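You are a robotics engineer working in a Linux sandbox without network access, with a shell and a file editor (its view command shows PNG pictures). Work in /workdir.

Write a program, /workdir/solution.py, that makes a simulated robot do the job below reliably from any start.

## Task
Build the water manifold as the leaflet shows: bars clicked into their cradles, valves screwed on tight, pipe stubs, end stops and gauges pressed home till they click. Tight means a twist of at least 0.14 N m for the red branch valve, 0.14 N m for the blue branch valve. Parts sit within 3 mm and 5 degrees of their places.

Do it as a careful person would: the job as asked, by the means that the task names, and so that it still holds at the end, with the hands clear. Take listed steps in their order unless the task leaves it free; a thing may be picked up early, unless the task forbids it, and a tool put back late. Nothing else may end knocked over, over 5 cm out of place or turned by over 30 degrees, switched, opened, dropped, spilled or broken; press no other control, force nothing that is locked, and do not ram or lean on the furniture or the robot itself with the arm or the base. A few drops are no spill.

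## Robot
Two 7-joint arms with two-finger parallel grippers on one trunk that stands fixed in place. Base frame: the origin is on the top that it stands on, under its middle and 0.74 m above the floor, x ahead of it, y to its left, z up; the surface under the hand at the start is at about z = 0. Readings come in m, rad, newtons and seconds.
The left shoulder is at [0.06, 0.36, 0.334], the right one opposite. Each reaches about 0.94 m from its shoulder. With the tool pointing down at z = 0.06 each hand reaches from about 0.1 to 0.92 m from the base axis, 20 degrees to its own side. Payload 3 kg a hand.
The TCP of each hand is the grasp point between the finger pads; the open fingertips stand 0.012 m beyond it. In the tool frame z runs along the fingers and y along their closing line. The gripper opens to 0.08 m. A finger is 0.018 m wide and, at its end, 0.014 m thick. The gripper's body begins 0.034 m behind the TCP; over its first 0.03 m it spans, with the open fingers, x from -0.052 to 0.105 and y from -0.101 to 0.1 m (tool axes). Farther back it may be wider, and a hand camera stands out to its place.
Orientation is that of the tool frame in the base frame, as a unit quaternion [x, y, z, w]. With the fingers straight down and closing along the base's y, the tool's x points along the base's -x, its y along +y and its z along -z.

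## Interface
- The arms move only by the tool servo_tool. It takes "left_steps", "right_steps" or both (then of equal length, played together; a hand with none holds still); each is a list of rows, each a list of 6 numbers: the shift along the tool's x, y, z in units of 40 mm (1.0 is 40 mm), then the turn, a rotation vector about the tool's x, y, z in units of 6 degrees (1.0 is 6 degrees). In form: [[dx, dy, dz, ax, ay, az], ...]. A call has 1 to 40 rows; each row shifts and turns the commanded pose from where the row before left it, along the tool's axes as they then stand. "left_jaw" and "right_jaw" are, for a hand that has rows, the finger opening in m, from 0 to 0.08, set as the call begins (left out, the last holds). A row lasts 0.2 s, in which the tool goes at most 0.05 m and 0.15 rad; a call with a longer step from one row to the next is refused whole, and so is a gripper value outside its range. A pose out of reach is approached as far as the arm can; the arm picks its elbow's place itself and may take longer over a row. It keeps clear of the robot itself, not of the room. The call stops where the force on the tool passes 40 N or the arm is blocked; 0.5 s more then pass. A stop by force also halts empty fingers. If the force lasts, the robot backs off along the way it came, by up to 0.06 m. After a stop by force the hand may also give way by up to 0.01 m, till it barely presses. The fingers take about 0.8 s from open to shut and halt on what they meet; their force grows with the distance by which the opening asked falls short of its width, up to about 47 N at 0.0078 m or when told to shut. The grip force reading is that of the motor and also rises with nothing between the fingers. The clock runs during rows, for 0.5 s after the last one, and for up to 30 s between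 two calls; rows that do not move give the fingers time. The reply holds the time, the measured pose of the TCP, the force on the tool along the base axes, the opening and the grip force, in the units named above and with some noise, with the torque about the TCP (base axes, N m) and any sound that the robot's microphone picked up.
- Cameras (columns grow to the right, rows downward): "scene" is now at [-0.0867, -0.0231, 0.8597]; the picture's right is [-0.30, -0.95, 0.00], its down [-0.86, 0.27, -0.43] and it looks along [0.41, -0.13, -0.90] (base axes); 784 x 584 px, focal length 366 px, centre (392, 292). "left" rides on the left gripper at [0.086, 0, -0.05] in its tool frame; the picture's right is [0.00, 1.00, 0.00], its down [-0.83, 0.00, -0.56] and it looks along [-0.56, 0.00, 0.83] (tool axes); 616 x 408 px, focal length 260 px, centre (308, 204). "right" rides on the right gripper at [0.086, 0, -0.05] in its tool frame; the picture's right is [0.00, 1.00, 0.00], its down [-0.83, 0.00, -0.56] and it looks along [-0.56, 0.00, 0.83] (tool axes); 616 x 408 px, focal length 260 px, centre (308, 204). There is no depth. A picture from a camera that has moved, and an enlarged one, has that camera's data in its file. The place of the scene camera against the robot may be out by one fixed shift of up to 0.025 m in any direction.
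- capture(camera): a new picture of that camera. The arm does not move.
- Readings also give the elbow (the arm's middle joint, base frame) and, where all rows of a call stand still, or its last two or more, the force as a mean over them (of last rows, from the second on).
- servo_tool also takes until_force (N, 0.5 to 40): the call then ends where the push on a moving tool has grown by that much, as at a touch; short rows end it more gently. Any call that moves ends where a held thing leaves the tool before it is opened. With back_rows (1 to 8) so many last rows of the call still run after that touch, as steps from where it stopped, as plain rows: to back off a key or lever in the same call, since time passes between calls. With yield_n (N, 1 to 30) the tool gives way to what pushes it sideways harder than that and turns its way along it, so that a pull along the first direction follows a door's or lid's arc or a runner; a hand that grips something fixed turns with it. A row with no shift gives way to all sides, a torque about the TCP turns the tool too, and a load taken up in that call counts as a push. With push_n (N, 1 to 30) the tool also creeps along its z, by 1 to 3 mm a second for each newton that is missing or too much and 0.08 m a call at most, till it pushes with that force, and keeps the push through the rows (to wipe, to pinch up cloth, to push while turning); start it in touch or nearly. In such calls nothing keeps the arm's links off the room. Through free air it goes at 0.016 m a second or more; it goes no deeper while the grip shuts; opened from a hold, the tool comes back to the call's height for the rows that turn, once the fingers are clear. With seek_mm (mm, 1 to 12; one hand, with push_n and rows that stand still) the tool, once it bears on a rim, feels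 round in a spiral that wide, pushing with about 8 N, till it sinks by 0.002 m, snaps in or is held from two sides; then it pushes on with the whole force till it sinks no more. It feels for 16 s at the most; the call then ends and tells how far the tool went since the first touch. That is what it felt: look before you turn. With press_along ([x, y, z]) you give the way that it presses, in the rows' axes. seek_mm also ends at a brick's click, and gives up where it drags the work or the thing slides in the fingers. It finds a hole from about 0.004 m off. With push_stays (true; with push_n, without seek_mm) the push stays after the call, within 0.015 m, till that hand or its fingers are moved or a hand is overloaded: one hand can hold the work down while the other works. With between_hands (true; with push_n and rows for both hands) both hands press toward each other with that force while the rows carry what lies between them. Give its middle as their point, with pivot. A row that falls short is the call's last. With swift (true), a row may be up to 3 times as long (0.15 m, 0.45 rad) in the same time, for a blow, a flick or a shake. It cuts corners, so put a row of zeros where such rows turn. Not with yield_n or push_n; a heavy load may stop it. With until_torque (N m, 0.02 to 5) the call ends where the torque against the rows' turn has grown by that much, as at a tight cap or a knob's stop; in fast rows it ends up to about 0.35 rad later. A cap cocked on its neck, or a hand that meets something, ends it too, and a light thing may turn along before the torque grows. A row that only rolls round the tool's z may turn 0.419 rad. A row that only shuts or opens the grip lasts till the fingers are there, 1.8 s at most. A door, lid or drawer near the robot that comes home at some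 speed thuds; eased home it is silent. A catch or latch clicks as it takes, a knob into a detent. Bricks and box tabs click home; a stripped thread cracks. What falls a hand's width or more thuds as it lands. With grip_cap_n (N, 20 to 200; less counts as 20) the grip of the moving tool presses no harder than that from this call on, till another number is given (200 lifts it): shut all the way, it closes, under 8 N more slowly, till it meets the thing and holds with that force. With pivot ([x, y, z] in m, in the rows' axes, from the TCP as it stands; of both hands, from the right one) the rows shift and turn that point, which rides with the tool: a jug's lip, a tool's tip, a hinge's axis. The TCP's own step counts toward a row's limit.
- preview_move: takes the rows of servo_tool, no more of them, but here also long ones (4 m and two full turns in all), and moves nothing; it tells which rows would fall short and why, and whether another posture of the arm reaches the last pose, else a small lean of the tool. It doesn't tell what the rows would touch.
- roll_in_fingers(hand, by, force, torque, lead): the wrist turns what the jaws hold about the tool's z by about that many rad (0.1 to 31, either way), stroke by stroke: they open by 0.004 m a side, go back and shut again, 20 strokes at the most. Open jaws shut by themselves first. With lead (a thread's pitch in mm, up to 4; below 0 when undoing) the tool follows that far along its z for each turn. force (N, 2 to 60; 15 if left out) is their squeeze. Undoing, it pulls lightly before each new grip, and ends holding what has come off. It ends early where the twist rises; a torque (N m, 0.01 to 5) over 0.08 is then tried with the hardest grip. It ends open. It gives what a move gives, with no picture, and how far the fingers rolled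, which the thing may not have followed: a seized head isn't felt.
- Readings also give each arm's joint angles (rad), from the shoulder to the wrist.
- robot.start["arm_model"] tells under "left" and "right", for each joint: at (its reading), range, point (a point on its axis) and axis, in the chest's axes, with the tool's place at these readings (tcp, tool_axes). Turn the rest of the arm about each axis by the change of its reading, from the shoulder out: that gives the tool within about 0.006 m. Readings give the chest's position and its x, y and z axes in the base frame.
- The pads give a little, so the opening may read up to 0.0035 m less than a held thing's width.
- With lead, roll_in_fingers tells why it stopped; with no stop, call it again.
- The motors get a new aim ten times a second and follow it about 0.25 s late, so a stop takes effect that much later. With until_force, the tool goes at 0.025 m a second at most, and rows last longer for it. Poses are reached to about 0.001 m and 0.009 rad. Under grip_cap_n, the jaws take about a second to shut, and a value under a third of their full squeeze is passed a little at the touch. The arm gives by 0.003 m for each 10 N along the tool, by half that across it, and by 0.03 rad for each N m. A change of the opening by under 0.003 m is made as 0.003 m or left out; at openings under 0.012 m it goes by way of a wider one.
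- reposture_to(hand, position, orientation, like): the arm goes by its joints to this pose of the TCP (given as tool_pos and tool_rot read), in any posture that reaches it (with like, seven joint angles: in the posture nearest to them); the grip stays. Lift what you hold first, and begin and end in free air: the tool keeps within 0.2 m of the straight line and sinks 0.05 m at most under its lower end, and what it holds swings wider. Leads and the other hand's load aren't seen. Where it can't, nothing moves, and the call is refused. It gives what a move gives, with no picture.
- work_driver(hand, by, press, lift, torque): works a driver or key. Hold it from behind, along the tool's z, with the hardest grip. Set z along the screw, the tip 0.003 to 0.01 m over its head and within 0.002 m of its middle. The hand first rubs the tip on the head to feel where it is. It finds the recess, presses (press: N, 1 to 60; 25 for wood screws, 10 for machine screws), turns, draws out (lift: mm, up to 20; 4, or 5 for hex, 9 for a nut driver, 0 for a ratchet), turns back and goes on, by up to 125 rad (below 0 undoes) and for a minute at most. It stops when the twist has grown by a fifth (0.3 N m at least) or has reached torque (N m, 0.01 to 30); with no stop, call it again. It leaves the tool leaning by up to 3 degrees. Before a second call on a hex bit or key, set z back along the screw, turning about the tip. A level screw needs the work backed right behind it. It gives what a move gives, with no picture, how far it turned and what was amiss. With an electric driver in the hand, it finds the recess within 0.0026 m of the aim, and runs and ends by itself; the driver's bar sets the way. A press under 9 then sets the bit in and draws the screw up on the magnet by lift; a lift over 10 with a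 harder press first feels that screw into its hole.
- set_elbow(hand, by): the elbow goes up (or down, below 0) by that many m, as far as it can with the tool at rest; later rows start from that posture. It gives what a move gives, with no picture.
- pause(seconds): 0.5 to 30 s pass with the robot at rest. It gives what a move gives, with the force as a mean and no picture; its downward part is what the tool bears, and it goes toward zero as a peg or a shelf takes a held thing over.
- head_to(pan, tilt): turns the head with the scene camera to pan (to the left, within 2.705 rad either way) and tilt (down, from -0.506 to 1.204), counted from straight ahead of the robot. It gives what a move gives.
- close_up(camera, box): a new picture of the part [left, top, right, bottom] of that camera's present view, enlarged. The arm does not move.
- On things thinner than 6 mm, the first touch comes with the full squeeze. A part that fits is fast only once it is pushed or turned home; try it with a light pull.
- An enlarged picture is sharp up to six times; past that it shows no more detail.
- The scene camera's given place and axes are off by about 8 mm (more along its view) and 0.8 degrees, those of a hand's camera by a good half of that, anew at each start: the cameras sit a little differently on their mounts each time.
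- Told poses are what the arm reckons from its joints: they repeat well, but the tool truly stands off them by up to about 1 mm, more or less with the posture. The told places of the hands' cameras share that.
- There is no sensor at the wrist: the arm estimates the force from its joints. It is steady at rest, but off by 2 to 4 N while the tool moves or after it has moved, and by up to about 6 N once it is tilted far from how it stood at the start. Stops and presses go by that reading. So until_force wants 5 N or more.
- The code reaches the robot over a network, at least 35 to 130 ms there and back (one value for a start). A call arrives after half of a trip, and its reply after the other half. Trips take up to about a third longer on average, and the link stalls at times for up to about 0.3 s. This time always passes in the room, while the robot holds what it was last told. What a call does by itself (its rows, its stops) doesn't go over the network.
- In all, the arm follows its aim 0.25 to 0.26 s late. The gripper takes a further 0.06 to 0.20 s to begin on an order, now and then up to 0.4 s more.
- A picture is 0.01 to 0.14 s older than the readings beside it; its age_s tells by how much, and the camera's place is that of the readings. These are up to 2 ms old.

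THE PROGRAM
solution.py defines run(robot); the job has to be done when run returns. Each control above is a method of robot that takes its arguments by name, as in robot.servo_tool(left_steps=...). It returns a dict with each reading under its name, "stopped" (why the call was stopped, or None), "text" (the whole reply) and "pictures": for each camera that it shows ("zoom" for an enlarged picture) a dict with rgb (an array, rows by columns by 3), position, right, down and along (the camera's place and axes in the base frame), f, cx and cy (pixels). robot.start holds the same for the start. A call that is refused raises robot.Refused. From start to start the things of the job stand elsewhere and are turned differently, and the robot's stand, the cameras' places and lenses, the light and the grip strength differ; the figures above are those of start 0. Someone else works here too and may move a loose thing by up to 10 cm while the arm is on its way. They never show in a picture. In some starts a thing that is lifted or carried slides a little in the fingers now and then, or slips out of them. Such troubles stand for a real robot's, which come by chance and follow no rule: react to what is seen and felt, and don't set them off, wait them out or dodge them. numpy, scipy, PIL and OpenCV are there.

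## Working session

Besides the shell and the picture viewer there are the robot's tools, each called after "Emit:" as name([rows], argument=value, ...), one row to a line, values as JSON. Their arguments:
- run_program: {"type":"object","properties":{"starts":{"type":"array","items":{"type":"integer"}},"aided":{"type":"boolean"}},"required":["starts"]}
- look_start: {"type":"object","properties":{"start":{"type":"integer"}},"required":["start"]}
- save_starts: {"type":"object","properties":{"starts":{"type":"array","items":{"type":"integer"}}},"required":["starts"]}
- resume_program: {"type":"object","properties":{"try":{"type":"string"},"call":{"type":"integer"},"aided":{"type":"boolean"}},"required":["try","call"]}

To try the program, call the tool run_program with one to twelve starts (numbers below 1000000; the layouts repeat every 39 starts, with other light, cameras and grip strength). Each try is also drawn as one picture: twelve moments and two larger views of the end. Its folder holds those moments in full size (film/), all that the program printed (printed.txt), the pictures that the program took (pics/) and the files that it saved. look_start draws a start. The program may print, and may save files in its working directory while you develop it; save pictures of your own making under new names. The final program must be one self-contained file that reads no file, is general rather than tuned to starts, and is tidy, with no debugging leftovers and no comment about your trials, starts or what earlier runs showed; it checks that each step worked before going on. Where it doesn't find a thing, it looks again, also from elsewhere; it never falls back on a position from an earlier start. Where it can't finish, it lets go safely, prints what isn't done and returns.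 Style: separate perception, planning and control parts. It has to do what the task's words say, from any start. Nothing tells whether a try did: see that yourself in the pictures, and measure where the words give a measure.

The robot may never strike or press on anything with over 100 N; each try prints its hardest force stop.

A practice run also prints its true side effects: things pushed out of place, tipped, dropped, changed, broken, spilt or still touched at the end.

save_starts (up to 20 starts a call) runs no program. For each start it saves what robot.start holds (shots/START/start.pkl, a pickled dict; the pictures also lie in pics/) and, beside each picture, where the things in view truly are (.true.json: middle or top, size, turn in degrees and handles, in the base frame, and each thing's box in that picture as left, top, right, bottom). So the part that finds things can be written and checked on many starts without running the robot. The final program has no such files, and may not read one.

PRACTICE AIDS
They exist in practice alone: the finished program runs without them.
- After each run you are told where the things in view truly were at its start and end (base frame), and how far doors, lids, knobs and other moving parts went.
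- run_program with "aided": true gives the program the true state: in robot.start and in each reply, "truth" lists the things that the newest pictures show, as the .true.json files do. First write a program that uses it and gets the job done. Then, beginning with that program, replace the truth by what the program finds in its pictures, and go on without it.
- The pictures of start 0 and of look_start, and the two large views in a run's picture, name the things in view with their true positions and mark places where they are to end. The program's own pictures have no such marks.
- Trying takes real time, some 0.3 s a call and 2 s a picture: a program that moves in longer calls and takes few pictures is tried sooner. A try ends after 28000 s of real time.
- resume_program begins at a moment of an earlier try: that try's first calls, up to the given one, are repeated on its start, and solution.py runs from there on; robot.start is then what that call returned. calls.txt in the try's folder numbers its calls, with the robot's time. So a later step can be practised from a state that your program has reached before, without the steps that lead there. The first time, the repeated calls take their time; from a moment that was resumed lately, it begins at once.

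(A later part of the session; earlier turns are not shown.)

```bash
cd /workdir && cat src/24_fit.py src/26_find.py
```

```text
# ======================================================================================
# Perception: fitting shapes to the colour edges of pictures
# ======================================================================================

FROM_AFAR = np.array([12, 8, 5, 3, 1.5, 0.8]) * MM  # how far off borders are sought, round by round


def outline(view, thing, others, count=260):
    """Visible colour borders of a thing: points, their normals in the picture, inner colours."""
    starts, ends, solids = [], [], []
    for k, solid in enumerate(thing.shape.solids):
        corners = carry(thing.pose, solid.corners)
        if solid.colour != ANY and view.local(corners)[:, 2].min() > 0.01:
            ring = corners[cv2.convexHull(view.project(corners).astype(np.float32), returnPoints=False)[:, 0]]
            starts.append(ring), ends.append(np.roll(ring, -1, 0)), solids.append(np.full(len(ring), k))
    if not starts:
        return np.zeros((0, 3)), np.zeros((0, 2)), np.zeros(0, int)
    starts, ends, solids = np.concatenate(starts), np.concatenate(ends), np.concatenate(solids)
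    step = view.project(ends) - view.project(starts)
    length = np.linalg.norm(step, axis=1) + 1e-9
    total = np.cumsum(length)
    along = np.arange(1, total[-1], max(total[-1] / (2 * count), 2.0))
    edge = np.searchsorted(total, along)
    points = ends[edge] - (ends - starts)[edge] * ((total[edge] - along) / length[edge])[:, None]
    normals = unit(step[edge, ::-1] * [1, -1])
    pixels = view.project(points)
    keep = view.shows(points, 4)
    points, normals, pixels, solids = points[keep], normals[keep], pixels[keep], solids[edge][keep]
    things = [thing] + [o for o in others if o is not thing]
    n = len(points)
    depth, owner, solid, colour = view.trace(
        np.concatenate([pixels - 0.7 * normals, pixels + 0.7 * normals, pixels + 3 * normals]), things)
    inner, outer, beyond = colour[:n], colour[n:2 * n], colour[2 * n:]
    covered = (owner[n:2 * n] > 0) & (depth[n:2 * n] < depth[:n] - 2 * MM)
    keep = (owner[:n] == 0) & (solid[:n] == solids) & (inner != outer) & (inner != beyond) & ~covered
    return points[keep], normals[keep], inner[keep]


def edge_offsets(view, points, normals, inner, reach):
    """How far along its normal each border really lies (pixels), and how clear it is (0..1)."""
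    span = max(reach * view.f / np.median(view.local(points)[:, 2]), 3.0)
    steps = np.linspace(-1.25 * span, 1.25 * span, 2 * int(min(1.25 * span, 30) + 1) + 1)
    profile = view.sample(view.project(points)[:, None] + steps[:, None] * normals[:, None])
    profile = np.take_along_axis(profile, inner[:, None, None], 2)[..., 0]
    fall = profile[:, :-1] - profile[:, 1:]
    places = (steps[:-1] + steps[1:]) / 2
    wide = cv2.boxFilter(fall, -1, (5, 1), normalize=False, borderType=cv2.BORDER_CONSTANT)
    best = (wide * (1 - 0.5 * (places / span) ** 2)).argmax(1)
    window = np.maximum(fall, 0) * (np.abs(np.arange(len(places)) - best[:, None]) <= 3) + 1e-9
    return (window * places).sum(1) / window.sum(1), wide[np.arange(len(best)), best].clip(0, 1)


def edge_terms(view, thing, others, reach):
    """Least-squares terms of a thing's borders: misfit (m), weight, and its slope in a base twist."""
    points, normals, inner = outline(view, thing, others)
    if len(points) < 6:
        return np.zeros(0), np.zeros(0), np.zeros((0, 6))
    offsets, clear = edge_offsets(view, points, normals, inner, reach)
    p = view.local(points)
    misfit = offsets * p[:, 2] / view.f
    across = np.c_[normals, -(normals * p[:, :2]).sum(1) / p[:, 2]] @ view.pose[:3, :3].T
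    scale = max(0.35 * reach, 0.8 * np.median(p[:, 2]) / view.f)
    weight = soft((clear - 0.4) / 0.4) / (1 + (misfit / scale) ** 2) ** 2
    return misfit, weight, np.c_[across, np.cross(points, across)]


def twist_basis(anchor):
    """Matrix that turns a twist in the anchor's frame into a twist in the base frame."""
    R, p = anchor[:3, :3], anchor[:3, 3]
    return np.block([[R, np.cross(p, R.T).T], [np.zeros((3, 3)), R]])


def fit(thing, views, others, anchor, spread, reaches=(6 * MM, 3 * MM, 1.5 * MM, 0.8 * MM)):
    """Moves a thing till its borders lie on those of the pictures; gives the share that does.

    `spread` tells how far it is expected to shift along and turn about the anchor's axes.
    """
    start, spread = thing.pose, np.r_[spread, 0.4 * MM]  # the last unknown lets all borders swell alike
    state, support = np.zeros(7), 0.0
    for reach in reaches:
        for _ in range(2):
            terms = [edge_terms(view, thing, others, reach) for view in views]
            misfit, weight, slope = (np.concatenate(t) for t in zip(*terms))
            if len(misfit) < 6:
                return 0.0
            basis = twist_basis(anchor @ frame(p=state[:3]))
            J = np.c_[slope @ basis, np.ones(len(misfit))] * spread
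            w = weight / (0.25 * reach) ** 2 * min(1.0, 40 / len(misfit))
            scaled = np.divide(state, spread, out=np.zeros(7), where=spread > 0)
            state += spread * np.linalg.solve(J.T @ (J * w[:, None]) + np.eye(7), J.T @ (w * (misfit - state[6])) - scaled)
            thing.pose = anchor @ twist(state[:6]) @ inverse(anchor) @ start
            support = float((weight > 0.03).mean())
    return support


def fit_on_bench(thing, views, others, reaches=(6 * MM, 3 * MM, 1.5 * MM)):
    """Fits a thing that can only slide and turn on a level surface."""
    round_ = thing.kind in ROUND and abs(thing.axis[2]) > 0.99
    spread = (0.01, 0.01, 0, 0, 0, 0 if round_ else 0.2)
    return fit(thing, views, others, frame(p=thing.middle), spread, reaches)


def fit_freely(thing, views, others):
    """Fits a thing that may lie anyhow to views from several sides."""
    return fit(thing, views, others, frame(p=thing.middle), (0.01, 0.01, 0.01, 0.3, 0.3, 0.3), FROM_AFAR)


def fit_in_hand(thing, tool, width, views, others):
    """Fits a held thing, which may have slid or turned between the pads; gives the share of borders found."""
    closing = tool[:3, 1]
    along = unit(np.cross(np.cross(closing, thing.axis if abs(thing.axis @ closing) < 0.7 else tool[:3, 2]), closing))
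    anchor = frame(np.c_[np.cross(closing, along), closing, along], tool[:3, 3])
    by_stud = thing.kind == "bar" and width < BAR_TOP - 4 * MM
    swivels = np.array([0, 17, -17] if by_stud or thing.kind == "valve" else [0]) * DEG
    droops = np.array([0, 20, -20, 40, -40, 58, -58] if by_stud else [0]) * DEG
    roll, start = 0.15 if swivels.any() else 0.01 * (thing.kind == "bar"), thing.pose
    tilt = 0.01 if thing.kind in ("end stop", "gauge") else 0.15  # these are too squat for a tilt to show
    best = fit(thing, views, others, anchor, (1 * MM, 0.5 * MM, 0.7 * MM, 0.002, 0.004, roll))
    for swivel, droop in itertools.product(swivels, droops):
        slipped = Thing(thing.kind, thing.colour, spin(closing, droop, tool[:3, 3]) @ spin(along, swivel, tool[:3, 3]) @ start)
        support = fit(slipped, views, others, anchor, (4 * MM, 1 * MM, 5 * MM, 0.01, tilt, roll), FROM_AFAR)
        if support > best + 0.05:
            thing.pose, best = slipped.pose, support
    return best


# Borders of light and dark at a finger's pad (mm, y from its face): two ends, a count, and the way to the dark side.
PAD_BORDERS = [((8.75, 9.45, -4.5), (8.75, 9.35, 9), 16, -EY), ((8.75, 1.5, 10.55), (8.75, 8.5, 10.55), 6, -EZ),
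               ((8.75, 10.5, 10.55), (8.75, 13, 10.55), 3, EZ), ((-8.75, 1.5, -5.95), (-8.75, 7.5, -5.95), 6, EZ)]


def fit_to_fingers(pictures, opening, on_tool):
    """Shifts a hand camera's pose on the tool till the fingers' pads lie where its pictures show them."""
    grey = np.mean([picture["rgb"].mean(-1) for picture in pictures], axis=0, dtype=np.float32)
    level, view = np.sqrt(cv2.GaussianBlur(grey, (0, 0), 0.8)), View(pictures[0], on_tool)
    borders = [(side * (point * MM + opening / 2 * EY), side * dark) for a, b, count, dark in PAD_BORDERS
               for point in np.linspace(a, b, count) for side in np.array([(1, 1, 1), (1, -1, 1)])]
    points, darker = np.swapaxes(borders, 0, 1)
    best = np.zeros(3)
    for step, count in ((1 * MM, 15), (0.3 * MM, 5), (0.08 * MM, 5)):
        tries = best + step * np.array(list(itertools.product(range(-count, count + 1), repeat=3)))
        light, dark = (cv2.remap(level, view.project(points + side * max(step, 0.25 * MM) * darker - tries[:, None])
                                 .astype(np.float32), None, cv2.INTER_LINEAR) for side in (-1, 1))
        best = tries[(light - dark).sum(1).argmax()]
    return shift(*best) @ on_tool


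def fit_to_board(views, board, on_tool):
    """Turns a hand camera's pose about the TCP till its views agree on the board, which is fitted too."""
    spread = np.array([0.01, 0.01, 0.01, 0.02, 0.02, 0.05, 0.4 * MM])  # the camera's turn, the board's move, a swell
    tools, start, state = [view.pose @ inverse(on_tool) for view in views], board.pose, np.zeros(7)
    for reach in np.repeat((12 * MM, 6 * MM, 3 * MM, 1.5 * MM), 3):
        H, g = np.eye(7), -state / spread
        for view, tool in zip(views, tools):
            view.pose = tool @ twist(np.r_[0, 0, 0, state[:3]]) @ on_tool
            misfit, weight, slope = edge_terms(view, board, [], reach)
            J = np.c_[-slope @ twist_basis(tool)[:, 3:], slope @ twist_basis(board.pose)[:, [0, 1, 5]], np.ones(len(slope))]
            w = weight / (0.25 * reach) ** 2 * 40 / max(len(misfit), 40)
            H, g = H + (J * spread).T @ (J * spread * w[:, None]), g + (J * spread).T @ (w * (misfit - state[6]))
        state = state + spread * np.linalg.solve(H, g)
        board.pose = start @ twist(np.r_[state[3:5], 0, 0, 0, state[5]])
    return twist(np.r_[0, 0, 0, state[:3]]) @ on_tool


# How well a seen colour (column) bears out an expected one (row).
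LIKENESS = np.array([[1, -1, -1, -1, -1, -1, 0],
                     [-1, 1, 0, 0, 0, 0, 0],
                     [-1, 0, 1, -0.7, -1, -0.3, -0.2],
                     [-1, 0, -0.7, 1, -1, -0.5, -0.3],
                     [-1, -1, -1, -1, 1, -0.5, -0.3],
                     [-1, -1, -1, -1, -1, 1, 0.2],
                     [0, 0, 0, 0, 0, 0, 0],
                     [0, 0, 0, 0, 0, 0, 0]], np.float32)
TELLING = np.array([0, 1, 1, 2.5, 2.5, 1, 0, 0], np.float32)  # the weight of each colour


def agreement(thing, views, others):
    """How well the pictures bear a thing out (-1..1), and how much of it they show (m2, share).

    Where another thing of the same colour stands behind it, a picture tells nothing.
    """
    others, points = without(others, thing), thing.points[::5]
    score = area = shown = 0.0
    for view in views:
        pixels = view.project(np.r_[points, carry(thing.pose, thing.shape.corners)])
        in_frame = (view.contains(pixels[:len(points)]) & (view.local(points)[:, 2] > 0.01)).mean()
        if in_frame < 0.05:
            continue
        low, high = np.maximum(pixels.min(0), 0), np.minimum(pixels.max(0), view.size - 1)
        step = np.sqrt(np.prod(high - low) / 900)
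        grid = np.stack(np.meshgrid(*(np.arange(a, b, step) for a, b in zip(low, high))), -1).reshape(-1, 2)
        depth, _, _, colour = view.trace(grid, [thing])
        on = TELLING[colour] > 0
        grid, depth, colour = grid[on], depth[on], colour[on]
        other_depth, _, _, other_colour = view.trace(grid, others)
        seen = view.shows(view.eye + view.rays(grid) * depth[:, None]) & (depth < other_depth)
        telling = seen & (colour != other_colour)
        if telling.any():
            weight = (TELLING[colour] * (step * depth / view.f) ** 2)[telling]
            likeness = (view.sample(grid[None, telling])[0] * LIKENESS[colour[telling]]).sum(1).clip(-1, 1)
            score, area, shown = score + weight @ likeness, area + weight.sum(), max(shown, in_frame * seen.mean())
    return score / max(area, 1e-9), area, shown


# ======================================================================================
# Perception: finding things
# ======================================================================================

# By how much a new guess must outdo what was seen before; only its small studs tell which way up a bar is.
TRUST = {"bar": 1.02, "end stop": 1.4}


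class Sheet:
    """A view laid flat on a level just above the bench, for matching stencils of the parts."""
    CELL, LEVEL, PAD = 2 * MM, 0.02, 130

    def __init__(self, view, area, known, see_through=False):
        self.eye, self.origin = view.eye, np.asarray(area[0]) - self.PAD * self.CELL
        x, y = np.meshgrid(*(np.arange(a, b, self.CELL) for a, b in zip(*area)))
        points = np.stack([x, y, np.full_like(x, self.LEVEL)], -1)
        share = view.sample(view.project(points)) * (view.shows(points) & view.steep(points))[..., None]
        self.share = np.pad(share, ((self.PAD, self.PAD), (self.PAD, self.PAD), (0, 0)))
        for thing in known:
            self.blank(thing, see_through and thing.kind != "leaflet")

    def cells(self, points):
        """Where points appear on the sheet."""
        ray = points - self.eye
        on_level = self.eye + ray * (self.LEVEL - self.eye[2]) / np.minimum(ray[..., 2:], -0.01)
        return (on_level[..., :2] - self.origin) / self.CELL

    def blank(self, thing, own_colours=False):
        """Wipes a thing off the sheet, or only the colours that it may show itself."""
        shown = {WOOD: [], BRASS: [BRASS, WHITE], RED: [RED, BRASS], BLUE: [BLUE, WHITE]} if own_colours else {}
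        for solid in thing.shape.solids:
            ring = cv2.convexHull(self.cells(carry(thing.pose, solid.corners)).round().astype(np.int32))
            mask = np.zeros(self.share.shape[:2], np.uint8)
            cv2.fillConvexPoly(mask, ring, 1)
            cv2.polylines(mask, [ring], True, 1, 2)
            self.share[mask > 0] *= ~np.isin(range(7), shown.get(solid.colour, range(7)))

    def stencil(self, shape, pose, colours):
        """Weights for each colour, with a rim that should not show it, and the corner cell."""
        corners = [carry(pose, s.corners) for s in shape.solids]
        cells = [self.cells(c) for c in corners]
        low = np.concatenate(cells).min(0).astype(int) - 4
        size = np.concatenate(cells).max(0).astype(int) + 5 - low
        label = np.zeros(size[::-1] * 2, np.uint8)
        for k in np.argsort([-np.linalg.norm(c.mean(0) - self.eye) for c in corners]):
            ring = cv2.convexHull((cells[k] - low + 0.25).astype(np.float32) * 2)
            cv2.fillConvexPoly(label, (ring * 16).astype(np.int32), int(shape.colours[k]), shift=4)
        rim = cv2.dilate(label, np.ones((11, 11))).astype(bool) & ~cv2.dilate(label, np.ones((3, 3))).astype(bool)
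        weights = np.stack([TELLING[c] * (label == c) - 0.6 / len(colours) * rim for c in colours], -1)
        return cv2.resize(weights.astype(np.float32), size.tolist(), interpolation=cv2.INTER_AREA), low

    def matches(self, kind, colour, rests, low, high):
        """For each way of resting, the best place with the middle between two cells: (gain, thing, rest)."""
        shape = shape_of(kind, colour)
        colours = [c for c in set(shape.colours) if TELLING[c] > 0]
        middle = (low + high) // 2
        place = self.origin + middle * self.CELL
        x0, y0 = np.maximum(low - self.PAD, 0)
        evidence = (self.share[y0:high[1] + self.PAD, x0:high[0] + self.PAD] @ LIKENESS[colours].T).clip(-1, 1)
        found = []
        for rest in rests:
            best = (0.0, None, rest)
            for yaw in rest.yaws:
                pose = shift(*place) @ spin(EZ, yaw) @ rest.pose
                weights, corner = self.stencil(shape, pose, colours)
                x, y = corner + low - middle - (x0, y0)
                width, height = weights.shape[1::-1] + high - low
                window = evidence[max(y, 0):y + height, max(x, 0):x + width]
                if window.shape[:2] == (height, width):
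                    _, score, _, at = cv2.minMaxLoc(cv2.matchTemplate(window, weights, cv2.TM_CCORR))
                    gain = score - 0.35 * np.abs(weights).sum()
                    if gain > best[0]:
                        best = (gain, Thing(kind, colour, shift(*(at + low - middle) * self.CELL) @ pose), rest)
            if best[1]:
                found.append(best)
        return found

    def blobs(self, colours):
        """Patches of these colours: first cell, last cell, and the area of each colour (m2)."""
        mask = (self.share[..., colours].sum(-1) > 0.5).astype(np.uint8)
        mask = cv2.morphologyEx(mask, cv2.MORPH_CLOSE, np.ones((3, 3)))
        count, labels, stats, _ = cv2.connectedComponentsWithStats(cv2.morphologyEx(mask, cv2.MORPH_OPEN, np.ones((3, 3))))
        for k in range(1, count):
            x, y, w, h, cells = stats[k]
            if cells >= 40:
                inside = cv2.dilate((labels[y - 3:y + h + 3, x - 3:x + w + 3] == k).astype(np.uint8), np.ones((7, 7)))
                areas = self.share[y - 3:y + h + 3, x - 3:x + w + 3][inside > 0].sum(0) * self.CELL ** 2
                yield np.array([x, y]), np.array([x + w, y + h]), areas

    def guesses(self, kinds):
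        """Explains the sheet's coloured patches by things of these kinds: lists of rivals, the best first."""
        colours = list({c for kind in kinds for c in shape_of(*kind).colours if TELLING[c] > 0})
        found, tried = [], set()
        for _ in range(5):
            for low, high, areas in [b for b in self.blobs(colours) if (*b[0], *b[1]) not in tried]:
                matches = sorted((m for kind, colour in kinds if could_be(kind, colour, areas)
                                  for m in self.matches(kind, colour, rest_poses(kind), low, high)), key=lambda m: -m[0])
                if not matches:
                    tried.add((*low, *high))
                    continue
                rivals = []
                for gain, thing, rest in matches[:4]:
                    if (high - low).max() * self.CELL > 2 * thing.shape.radius + 0.04:
                        cell = ((thing.middle[:2] - self.origin) / self.CELL).astype(int)
                        closer = self.matches(thing.kind, thing.colour, [rest], cell - 8, cell + 8)
                        thing = closer[0][1] if closer else thing
                    rivals += [thing] * int(gain > 0.55 * matches[0][0])
                found.append(rivals)
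                self.blank(rivals[0])
        return found


def could_be(kind, colour, areas):
    """Whether a patch holds enough of the colours that a kind of thing must show (mm2)."""
    needs = {"board": {WOOD: 15000}, "rack": {WOOD: 2000}, "bar": {BRASS: 2000, colour: 300},
             "valve": {BRASS: 250, colour: 50}, "end stop": {BRASS: 200}, "gauge": {}}.get(kind, {colour: 400})
    if kind == "gauge" and areas[WHITE] < 300 * MM ** 2:
        needs = {BRASS: 200}
    return all(areas[c] > a * MM ** 2 for c, a in needs.items())


def overlap(a, b):
    """Whether two things would take up the same room; a stub may stand in a rack."""
    if np.linalg.norm(a.middle - b.middle) > a.shape.radius + b.shape.radius:
        return False
    if "rack" in (a.kind, b.kind) and (a.racked or b.racked):
        return False
    points = np.r_[a.shape.points, a.shape.cores]
    return b.shape.distance(carry(inverse(b.pose) @ a.pose, points)).min() < -4.5 * MM


def merit(thing, views, others, least):
    """How much of the pictures a thing explains; 0 unless one of them bears it out this well."""
    ratings = [agreement(thing, [view], others) for view in views]
    if max(score * (shown > 0.3) for score, _, shown in ratings) < least:
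        return 0.0
    if min(score * (shown > 0.7) for score, _, shown in ratings) < -0.5:
        return 0.0
    odd = thing.axis[2] < -0.5 or (thing.kind in ROUND and thing.axis[2] < 0.9)
    rolled = thing.kind == "valve" and abs(thing.pose[2, 0]) > 0.3
    gains = [(score - 0.2) * size / ((view.eye - thing.middle) ** 2).sum() for view, (score, size, _) in zip(views, ratings)]
    return (0.8 if odd else 0.9 if rolled else 1.0) * sum(gains)


def choose(rated, known):
    """The best of some rated things that have room beside each other and the known ones."""
    found = []
    for gain, thing in sorted(rated, key=lambda r: -r[0]):
        if gain > 0 and not any(overlap(thing, o) for o in known + found):
            found.append(thing)
    return found


def check_end_stop(stop, views, others):
    """Tells whether a thing looks like an end stop, and finds out how it rests.

    Its outline is much the same every way, but its open end has a dark ring and bore.
    """
    view = min(views, key=lambda view: np.linalg.norm(view.eye - stop.middle))
    others = [thing for thing in others if thing is not stop and thing.kind != "leaflet"]
    if agreement(stop, [view], others)[2] < 0.85 or not view.true_to_colour(stop):
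        return True
    across = np.arange(-26, 27) * MM
    pixels = view.project(stop.middle + np.stack(np.meshgrid(across, across), -1) @ view.pose[:3, :2].T).astype(np.float32)
    level = cv2.remap(view.rgb[..., 0].astype(np.float32), pixels, None, cv2.INTER_LINEAR)
    gleam, pixels = view.sample(pixels)[..., BRASS] * np.sqrt(level), pixels.reshape(-1, 2)
    gleam *= (view.trace(pixels, others)[3] != BRASS).reshape(gleam.shape)
    shape, shades = end_stop_shading()

    def likeness(pose):
        solids = view.trace(pixels, [Thing(stop.kind, stop.colour, pose, shape)])[2].reshape(gleam.shape)
        upside_down = pose[2, 2] < -0.9  # then it shows more shades than the pattern has
        return cv2.matchTemplate(gleam, shades[solids[5:-5, 5:-5]], cv2.TM_CCOEFF_NORMED).max() + 0.025 * upside_down
    on_spot = shift(*stop.middle[:2], stop.points[:, 2].min())
    best = max((on_spot @ spin(EZ, yaw) @ rest.pose for rest in rest_poses(stop.kind) for yaw in rest.yaws), key=likeness)
    if likeness(best) > likeness(stop.pose) + 0.015:
        stop.pose = best
        fit_on_bench(stop, views, others)
    return likeness(stop.pose) > 0.69


def discover(views, kinds, known, area, former=()):
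    """The things of some kinds (with their colours) beside the known ones; former ones may stay."""
    rated = []
    for thing in former:
        fit_on_bench(thing, views, known + list(former))
        rated.append((TRUST.get(thing.kind, 1.08) * merit(thing, views, known + list(former), 0.25), thing))
    for view in views:
        guesses = Sheet(view, area, known).guesses(kinds)
        for thing in itertools.chain(*guesses):
            others = known + [rivals[0] for rivals in guesses if not overlap(rivals[0], thing)]
            support = fit_on_bench(thing, [view], others)
            if support > (0.5 if thing.kind == "gauge" else 0.25) and within(thing.middle, area, 0.01):
                rated.append((merit(thing, views, others, 0.55), thing))
    found = choose(rated, known)
    found = [t for k, t in enumerate(found) if t in former or merit(t, views, known + found[:k], 0.4) > 0]
    return [t for t in found if t.kind != "end stop" or check_end_stop(t, views, known + found)]


def find_board(view, known):
    """The board in a view, told from other wood by its cradles; None if it isn't there."""
    for board in discover([view], [("board", WOOD)], known, ((0.05, -0.6), (0.6, 0.6))):
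        score, _, shown = agreement(Thing("board", WOOD, board.pose, Shape(board.shape.solids[1:])), [view], known)
        if score > 0.5 and shown > 0.45:
            return board
    return None


def find_stray(kind, colour, views, known, area):
    """A part that has fallen onto other things, and may lie at any height and slope; None if there is none."""
    def fitness(thing):
        score, size, _ = agreement(thing, views, known)
        return (score - 0.2) * size
    starts, rated = [], []
    for view in views:
        for guess in itertools.chain(*Sheet(view, area, known, see_through=True).guesses([(kind, colour)])):
            ray = (view.eye - guess.middle) / (view.eye - guess.middle)[2]
            raised_guesses = [Thing(kind, colour, shift(*height * ray) @ guess.pose) for height in np.arange(0, 0.1, 0.012)]
            starts.append(max(((fitness(t), t) for t in raised_guesses), key=lambda r: r[0]))
    for _, start in sorted(starts, key=lambda r: -r[0])[:6]:
        across = unit(np.cross(start.pose[:3, 0] if kind == "bar" else start.axis, EZ) + 1e-6 * EX)
        for slope in np.array([0, 1, -1]) * (10 if kind == "bar" else 35) * DEG:
            thing = Thing(kind, colour, spin(across, slope, start.middle) @ start.pose)
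            support = fit_freely(thing, views, known)
            if support > 0.3 and thing.points[:, 2].min() > -4 * MM:
                rated.append((support * merit(thing, views, known, 0.5), thing))
    return next(iter(choose(rated, known)), None)


def at_rest(kind, pose, floor):
    """The pose in which a thing comes to rest on a level floor, let go just above it."""
    def tilt(rest):
        up = rest.pose[2, :3]
        return np.arccos(np.clip(up @ pose[2, :3], -1, 1)) if kind not in ROUND else abs(np.arccos(up[2]) - np.arccos(pose[2, 2].clip(-1, 1)))
    shape, rest = shape_of(kind, RED), min(rest_poses(kind), key=tilt)
    middle = carry(pose, shape.middle)
    along = np.argmin(np.abs(rest.pose[2, :3])) if abs(rest.pose[2, 2]) > 0.9 else 2
    yaw = heading(pose[:3, along]) - heading(rest.pose[:3, along])
    return shift(*middle[:2], floor) @ spin(EZ, yaw) @ rest.pose


def stubs_in(rack, views, known, former):
    """The stubs in a rack's holes, new ones taken for short; former ones stay unless the pictures deny them."""
    views, found = [view for view in views if view.true_to_colour(rack)], []
    for x in RACK_HOLES:
        rivals = {colour: Thing("short stub", colour, rack.pose @ shift(x, 0, RACK_FLOOR)) for colour in ROWS}
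        same = next((stub for stub in former if overlap(stub, rivals[RED])), None)
        others = known + without(former, same)
        score, _, shown = agreement(rivals[same.colour], views, others) if same else (-1, 0, 1)
        if score > -0.3 or shown < 0.4:
            same.pose = rivals[RED].pose
            found.append(same)
        elif views:
            found += choose([(merit(stub, views, others, 0.5), stub) for stub in rivals.values()], known)
    return found


def told_by_length(stubs, colour, views, known):
    """The racked stubs of one colour, the long one being that whose upper end the pictures bear out best."""
    def gain(stub):
        usable = [view for view in views if view.true_to_colour(stub)]
        score, size, _ = agreement(Thing("long stub", colour, stub.pose, upper_end), usable, known + short)
        return (score - 0.5) * size + 150 * MM ** 2 * (stub.kind == "long stub")
    upper_end = Shape([rod(colour, 8, *np.array(list(LENGTHS.values())) / MM)], 3 * MM)
    short = [Thing("short stub", stub.colour, stub.pose) for stub in stubs]
    stubs = [stub for stub in stubs if stub.colour == colour]
    left, tallest = PARTS - Counter((t.kind, t.colour) for t in known), max(stubs, key=gain, default=None)
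    has_long = stubs and left["long stub", colour] and (gain(tallest) > 0 or len(stubs) > left["short stub", colour])
    kinds = ["long stub" if has_long and stub is tallest else "short stub" for stub in stubs]
    return [stub if stub.kind == kind else Thing(kind, colour, stub.pose) for stub, kind in zip(stubs, kinds)]


def find_leaflet(views, board):
    """The leaflet behind the board: the pose in which its card's rim parts pale from coloured."""
    corners = shape_of("leaflet", WHITE).solids[0].corners[[0, 2, 3, 1]]
    share = np.linspace(0.02, 0.98, 16)[:, None, None]
    rim = corners + share * (np.roll(corners, -1, 0) - corners)
    inward = unit(np.roll(corners, -2, 0) - np.roll(corners, -1, 0))
    best = np.array([board.pose[0, 3] + 0.24, board.pose[1, 3], 0.0])
    for step, counts in ((0.016, (9, 13, 8)), (0.006, (3, 3, 3)), (0.003, (3, 3, 3))):
        tries = best + step * np.array(list(itertools.product(*(range(-n, n + 1) for n in counts)))) * (1, 1, 3)
        poses = frame(rot(EZ, tries[:, 2]), tries * (1, 1, 0))
        inner, outer = (carry(poses, (rim + side * step * inward).reshape(-1, 3)) for side in (1, -1))
        score = np.zeros(len(tries))
        for view in views:
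            pale = [view.sample(view.project(p)) @ np.array([0, 0, 0, 0, 0, 1, 0.7]) for p in (inner, outer)]
            score += ((pale[0] - pale[1]) * (view.shows(inner) & view.shows(outer))).sum(1)
        best = tries[score.argmax()]
    return Thing("leaflet", WHITE, poses[score.argmax()]) if score.max() > 8 else None
```

```bash
cd /workdir && cat src/48_plan.py
```

```text
# ======================================================================================
# Planning: the leaflet's steps, and the moves that take a part to its place
# ======================================================================================

# How far each part's lower end lies under the rim of what it goes on, when it is home.
DEPTHS = {"bar": 15.5 * MM, "valve": STUD_TOP - BAR_TOP, "short stub": 20 * MM, "long stub": 20 * MM,
          "end stop": 19.5 * MM, "gauge": 19.5 * MM}
PICK_LIFT = 0.07
# Where a bar may be pressed, the best first: on a stud or between two.
BAR_SPOTS = [(x * MM, y * MM, BAR_TOP if x % 80 else STUD_TOP) for x, y in
             ((0, 0), (40, 8), (40, -8), (-40, 8), (-40, -8), (80, 0), (-80, 0))]


@dataclass(eq=False)
class Place:
    """Where a part belongs, on which other place, and how far that step has got."""
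    part: Thing
    base: "Place" = None
    clicks: int = 0  # the count of clicks at which the part is home
    turns: float = 0.0  # how far it has been screwed
    tight: bool = False
    done: bool = False

    @property
    def bar(self):
        return self.base.bar if self.base else self.part

    @property
    def goals(self):
        """The poses that are as good as the part's own."""
        turns = {"bar": (0, np.pi), "valve": (0,)}.get(self.part.kind, ALL_ROUND)
        return self.part.pose @ spin(EZ, np.array(turns))


def leaflet_steps(board):
    """The places in the leaflet's order; the long stubs go at opposite ends of the two rows."""
    places = []

    def add(kind, colour, pose, base):
        places.append(Place(Thing(kind, colour, pose), base))
        return places[-1]
    for colour, x in reversed(ROWS.items()):
        bar = add("bar", colour, board.pose @ shift(x, 0, CRADLE_FLOOR) @ spin(EZ, np.pi / 2), None)
        for k in (-1, 0, 1):
            valve = add("valve", colour, bar.part.pose @ shift(k * STUD_PITCH, 0, BAR_TOP) @ spin(EZ, np.pi / 2), bar)
            kind = "long stub" if k == (1 if colour == RED else -1) else "short stub"
            stub = add(kind, colour, valve.part.pose @ shift(z=VALVE_TOP - DEPTHS[kind]), valve)
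            cap = ("gauge", WHITE) if kind == "long stub" else ("end stop", BRASS)
            add(*cap, stub.part.pose @ shift(z=LENGTHS[kind] - DEPTHS[cap[0]]), stub)
    return sorted(places, key=lambda p: list(DEPTHS).index(p.part.kind))


@dataclass
class Move:
    """One hand takes a thing and leaves it in a new pose; `way` is "mount", "carry" or "slide"."""
    thing: Thing
    grasp: Grasp
    pick: Station
    drop: Station
    way: str

    def __post_init__(self):
        self.hand = self.pick.hand
        self.target = self.drop.tool @ self.grasp.hold
        self.cost = self.grasp.cost + self.pick.cost + self.drop.cost


def unreadiness(pose):
    """How many quarter turns it takes to stand a thing up."""
    return int(pose[2, 2] < 0.8) + int(pose[2, 2] < -0.8)


def difference(thing, a, b):
    """How unlike two poses of a thing are; 1 stands for about 8 cm or 80 degrees."""
    angle = np.arccos(np.clip(a[:3, 2] @ b[:3, 2], -1, 1)) if thing.kind in ROUND else gap(a, b)[1]
    return 12 * np.linalg.norm(carry(a, thing.shape.middle) - carry(b, thing.shape.middle)) + 0.7 * angle


def varied(moves, count=3):
    """The best few of some moves that differ in where or how they leave a thing, and don't leave it as it is."""
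    found = []
    for move in sorted(moves, key=lambda m: m.cost):
        if len(found) < count and difference(move.thing, move.target, move.thing.pose) > 0.5 and all(
                difference(move.thing, move.target, m.target) > 1 for m in found):
            found.append(move)
    return found


def rested(thing, grasp, righted):
    """The tool pose that sets a thing down on the origin, turned toward upright or as it was; None if none does."""
    thing = Thing(thing.kind, thing.colour, grasp.tool @ grasp.hold)
    if not righted:
        turn = turn_onto(thing.pose[:3, :3] @ at_rest(thing.kind, thing.pose, 0)[2, :3], EZ)
    elif thing.axis[2] < -0.8:
        turn = spin(grasp.tool[:3, 1], -80 * DEG * np.sign(grasp.tool[2, 0]))
    else:
        turn = turn_onto(thing.axis, EZ)
    closing = (turn @ grasp.tool)[:3, 1]
    if abs(closing[2]) > 0.1:
        if righted:
            return None
        turn = turn_onto(closing, closing * (1 - EZ)) @ turn  # the thing rolls into its rest by itself
    turn = spin(EZ, -heading((turn @ grasp.tool)[:3, 1])) @ turn
    tool, bottom = turn @ grasp.tool, carry(turn, thing.points)[:, 2].min()
    fall = max(bottom + TIP_GAP - carry(tool, Load(grasp.opening).shape.corners)[:, 2].min(), 0)
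    stands = thing.kind != "end stop" and not unreadiness(turn @ thing.pose)
    if fall > (1 if stands else 6) * MM or lean_of(tool) > 70 * DEG:
        return None
    return shift(*-carry(turn, thing.middle)[:2], fall - bottom) @ tool


class Workspace:
    """What one hand can do with one thing among the others."""

    def __init__(self, planner, hand, thing, others, cramped=False):
        self.planner, self.hand, self.thing, self.others, self.cramped = planner, hand, thing, others, cramped
        self.room = planner.room(hand, others)

    def picks(self):
        """The grasps that the hand can get to, with their stations, the best first."""
        room, found = self.planner.room(self.hand, self.others + [self.thing]), []
        ways = sorted(grasps(self.thing, self.cramped), key=lambda g: g.width)
        for opening, group in itertools.groupby(ways, lambda g: g.opening):
            group = list(group)
            found += zip(group, self.planner.stations(room, [g.tool for g in group], opening, PICK_LIFT))
        return sorted((p for p in found if p[1]), key=lambda p: p[0].cost + p[1].cost)

    def moves(self, options, lift, way):
        """Moves for a list of options, each a grasp, its station, the tool pose to end in, and a cost."""
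        found = []
        for opening in {option[0].opening for option in options}:
            group = [option for option in options if option[0].opening == opening]
            drops = self.planner.stations(self.room, [option[2] for option in group], opening, lift)
            for (grasp, pick, _, cost), drop in zip(group, drops):
                if drop:
                    drop.cost += cost
                    found.append(Move(self.thing, grasp, pick, drop, way))
        return found

    def mountings(self, place, most_lean):
        picks = [(grasp, pick) for grasp, pick in self.picks if grasp.lifts]
        if self.thing.kind in ROUND:  # of the grasps that hold it alike, the best will do
            holds = [tuple(grasp.hold[:3, 2:].round(3).ravel()) for grasp, _ in picks]
            picks = [picks[k] for k, hold in enumerate(holds) if holds.index(hold) == k]
        options = [(grasp, pick, tool, 5 * lean_of(tool)) for grasp, pick in picks for tool in place.goals @ inverse(grasp.hold)
                   if lean_of(tool) < most_lean and abs(tool[2, 1]) < 0.1]
        batches = (self.moves(options[k:k + 72], DEPTHS[self.thing.kind] + 0.03, "mount") for k in range(0, 288, 72))
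        return sorted(next(filter(None, batches), []), key=lambda m: m.cost)[:2]

    def spots(self, fitters, count=8):
        """Open places in easy reach of this arm and of one that goes on from there, with their costs."""
        def stretch(arm):
            return ((np.linalg.norm(grid - arm.foot[:2], axis=1) - 0.45) / 0.2) ** 2
        scene = self.planner.scene
        grid = np.stack(np.meshgrid(*(np.arange(a, b, 0.02) for a, b in zip(*scene.bench))), -1).reshape(-1, 2)
        grid = grid[within(grid, scene.bench, 0.09) & (grid[:, 0] > 0.17)]
        free = KDTree(self.room.points[:, :2]).query(grid)[0]
        cost = 4 * np.exp(-(free - 0.04) / 0.04) + np.linalg.norm(grid - self.thing.middle[:2], axis=1)
        cost += stretch(self.room.arm) + np.min([stretch(arm) for arm in fitters or [self.room.arm]], axis=0)
        cost[free < 0.04] = np.inf
        found = []
        while len(found) < count and np.isfinite(cost.min()):
            found.append((np.r_[grid[cost.argmin()], 0], cost.min()))
            cost[np.linalg.norm(grid - found[-1][0][:2], axis=1) < 0.09] = np.inf
        if self.thing.kind == "bar" and fitters:
            found += [(carry(scene.board.pose, (0, y, BOARD_TOP)), 2.0) for y in (0, 0.04, -0.04)]
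        return found

    def set_downs(self, righted, fitters):
        rests = [(grasp, pick, rested(self.thing, grasp, righted)) for grasp, pick in self.picks if grasp.lifts]
        rests = [(*r, 15 * max(lean_of(r[2]) - 56 * DEG, 0)) for r in rests if r[2] is not None]
        options, spots = [], self.spots(fitters) if rests else []
        for grasp, pick, rest, steep in sorted(rests, key=lambda r: r[0].cost + r[1].cost + r[3])[:4]:
            points = Load(grasp.opening, self.thing, grasp.hold).points
            for (spot, cost), yaw in itertools.product(spots, ALL_ROUND[::2]):
                tool = shift(*spot) @ spin(EZ, yaw) @ rest
                placed = carry(tool, points)
                free = self.room.nearest(placed[placed[:, 2] > spot[2] * 2.2], 0.06).min()
                if free > 0.012 and within(placed, self.room.bench, 0.04).all():
                    options.append((grasp, pick, tool, steep + cost + 2 * np.exp(-(free - 0.012) / 0.015)))
        return varied(self.moves(options, 0.05, "carry"))

    def slides(self):
        """Moves that pull the thing along the bench into the open."""
        options, arm = [], self.room.arm
        for grasp, pick in self.picks[:2]:
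            load = Load(grasp.width, self.thing, grasp.hold)
            steps = np.array([(d * flat(a), turn) for d in (0.05, 0.1, 0.16) for a in ALL_ROUND[::2]
                              for turn in (0, 0.5, -0.5)], dtype=object)
            offsets, turns = np.stack(steps[:, 0]), steps[:, 1].astype(float)
            q, ok = np.tile(pick.low, (len(steps), 1)), np.ones(len(steps), bool)
            least = min(self.room.nearest(self.thing.points).min() - 1 * MM, 6 * MM)
            for share in np.linspace(0, 1, 13)[1:]:
                tools = frame(p=share * offsets) @ spin(EZ, share * turns, grasp.tool[:3, 3]) @ grasp.tool
                q, reached = arm.follow(q, tools)
                points = carry(tools, load.points)
                free = self.room.nearest(points).min(1)
                ok &= reached & (arm.margin(q) > 0.02) & (self.room.link_clearance(q, load) > 0) & (free > least)
                ok &= (self.room.hand_clearance(tools, load)[0] > 2 * MM) & within(points, self.room.bench, 0.02).all(1)
            options += [(grasp, pick, tool, 4 * np.exp(-room / 0.015)) for tool, room in zip(tools[ok], free[ok])]
        return varied(self.moves(options, 0.05, "slide"), 4)

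    def passable(self, move):
        """Whether the thing can be taken from the one station to the other."""
        load = Load(move.grasp.width, move.thing, move.grasp.hold)
        return move.way == "slide" or Router(self.room, load, move.pick.posture, move.drop.posture).route() is not None


class Planner:
    """Chooses the next move from what is known of the room."""

    def __init__(self, arms, scene, posture_of):
        self.arms, self.scene, self.posture_of = arms, scene, posture_of
        self.shunned = []  # stations that did not work out

    def room(self, hand, things):
        return Room(self.arms[hand], things, self.arms[other(hand)].balls(PARKS), self.scene.bench)

    def stations(self, room, tools, opening, lift):
        """Stations for some tool poses; those near ones that did not work out cost more, and in the end drop out."""
        def marked(station):
            gaps = [gap(station.tool, bad.tool) for bad in self.shunned if bad.hand == station.hand]
            failures = sum(distance < 0.03 and angle < 0.5 for distance, angle in gaps)
            return replace(station, cost=station.cost + 3 * failures) if failures < 4 else None
        found = stations(room, np.array(tools).reshape(-1, 4, 4), Load(opening), lift, self.posture_of(room.arm.hand))
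        return [station and marked(station) for station in found]

    def over(self, point, others, opening, tilt=np.eye(4), lift=0.05):
        """For each hand, its stations all round a point: straight down at it, or tilted from there."""
        tools = frame(pointing_down(ALL_ROUND), point) @ tilt
        return {hand: list(filter(None, self.stations(self.room(hand, others), tools, opening, lift))) for hand in HANDS}

    def pressing_station(self, part):
        """A station where the tips of the shut fingers bear on a mounted part; None if there is none."""
        spots, best = BAR_SPOTS if part.kind == "bar" else [part.shape.corners[:, 2].max() * EZ], None
        for spot, lean in itertools.product(spots, np.array([0, 20, 40, 50]) * DEG):
            extra = 50 * abs(spot[0]) + 3 * lean
            if best is None or extra < best.cost:
                on_tips = spin(EY, lean) @ shift(9 * MM * (lean > 0), 0, -12 * MM)
                found = self.over(carry(part.pose, spot), without(self.scene.things, part), 0.0, on_tips)
                best = cheapest([best] + [replace(s, cost=s.cost + extra) for s in itertools.chain(*found.values())])
        return best

    def free_roll(self, station, opening):
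        """How far a hand can roll back and on at a station, by its last joint alone."""
        room, load = self.room(station.hand, self.scene.things), Load(opening)
        arm, rolls = room.arm, np.arange(-60, 61) * 5 * DEG
        q = station.low + np.outer(rolls, np.eye(7)[6] * (arm.axes[6] @ arm.tool[:3, 2]))
        clear = (q[:, 6] > arm.low[6] + 0.15) & (q[:, 6] < arm.high[6] - 0.15)
        clear[clear] = room.link_clearance(q[clear], load) > 0
        clear[clear] = np.isfinite(crowding(room, station.tool @ spin(EZ, rolls[clear]), load, station.lift))
        back, on = (np.argmin(np.r_[side, False]) for side in (clear[59::-1], clear[61:]))
        return rolls[60 - back], rolls[60 + on]

    def turning_station(self, point, opening):
        """A station over a point where a hand has room to roll, with that room; None if there is none."""
        for lift in (0.05, 0.025):
            found = self.over(point, self.scene.things, opening, lift=lift).values()
            options = [(s, *self.free_roll(s, opening)) for own in found for s in sorted(own, key=lambda s: s.cost)[:9:2]]
            options = [(station, back, on) for station, back, on in options if on - back > 79 * DEG]
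            if options:
                return min(options, key=lambda o: o[0].cost + 10 / (o[2] - o[1]))
        return None

    def fitters(self, place, others):
        """The arms that can work at a place."""
        point = carry(place.part.pose, TOP_GRIPS[place.part.kind][0] * EZ)
        found = [self.over(point, others, 0.04, spin(EY, lean * DEG)) for lean in (0, 30)]
        return [self.arms[hand] for hand in HANDS if max(len(f[hand]) for f in found) > 3]

    def plan(self, thing, place, others, spare, patience=None, cramped=False):
        """The first move of a thing's way to its place, with up to `spare` moves that only shift it.

        Without a place, the thing is just put out of the way.
        """
        spaces = {hand: Workspace(self, hand, thing, others, cramped) for hand in HANDS}
        patience = patience or itertools.repeat(True, 24)

        def leads_on(move, left):
            rest = at_rest(thing.kind, move.target, max(carry(move.target, thing.shape.corners)[:, 2].min(), 0))
            return next(patience, False) and self.plan(Thing(thing.kind, thing.colour, rest), place, others, left, patience)

        def first(moves_of, left=None):
            for move in sorted((m for space in spaces.values() for m in moves_of(space)), key=lambda m: m.cost):
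                if spaces[move.hand].passable(move) and (left is None or not place or leads_on(move, left)):
                    return move
            return None
        heavy = thing.kind in ("bar", "valve")
        move = place and first(lambda space: space.mountings(place, (31 if heavy else 63) * DEG))
        if move or (standing(thing) and not spare):
            return move
        fitters = self.fitters(place, others) if place else []
        if not standing(thing) and thing.kind not in LENGTHS:
            move = first(lambda space: space.set_downs(True, fitters), spare)
        if not move and place and thing.kind == "bar":
            move = first(lambda space: space.mountings(place, 63 * DEG))
        if not move and spare:
            move = first(lambda space: space.set_downs(False, fitters), spare - 1) or first(Workspace.slides, spare - 1)
        return move

    def next_move(self, place):
        """A move for the handiest part of the right kind, else one that clears a neighbour away."""
        parts = [t for t in self.scene.loose if (t.kind, t.colour) == (place.part.kind, place.part.colour)]
        parts.sort(key=lambda t: (not self.scene.on_board(t), unreadiness(t.pose), np.linalg.norm(t.middle - place.part.middle)))
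        neighbours = [t for t in self.scene.loose if t.kind != "rack" and not t.racked and t not in parts and any(
            np.linalg.norm(t.middle - part.middle) < 0.06 + part.shape.radius + t.shape.radius for part in parts)]
        strays = list(filter(self.scene.on_board, parts))
        tries = [(t, place, spare) for group in (strays, parts[len(strays):]) for spare in (0, 1, 2) for t in group]
        return self.first_of(tries + [(t, None, 1) for t in parts + neighbours])

    def first_of(self, tries):
        """The first move that any of some tries (thing, place, spare moves) leads to; cramped grasps come last."""
        moves = (self.plan(thing, place, without(self.scene.things, thing), spare, cramped=cramped)
                 for cramped in (False, True) for thing, place, spare in tries)
        return next(filter(None, moves), None)

    def hemmed_in(self, places):
        """The loose parts by the board that the manifold will keep the hands from, once it has grown."""
        board, order = self.scene.board, list(DEPTHS)
        for thing in [t for t in self.scene.loose if t.kind in ("valve", "end stop", "gauge")]:
            if board.shape.distance(carry(inverse(board.pose), thing.points)).min() < 0.09:
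                built = self.scene.fixed + [p.part for p in places if order.index(p.part.kind) <= order.index(thing.kind)]
                if not any(g.cost + s.cost < 8 for hand in HANDS for g, s in Workspace(self, hand, thing, built).picks):
                    yield thing
```

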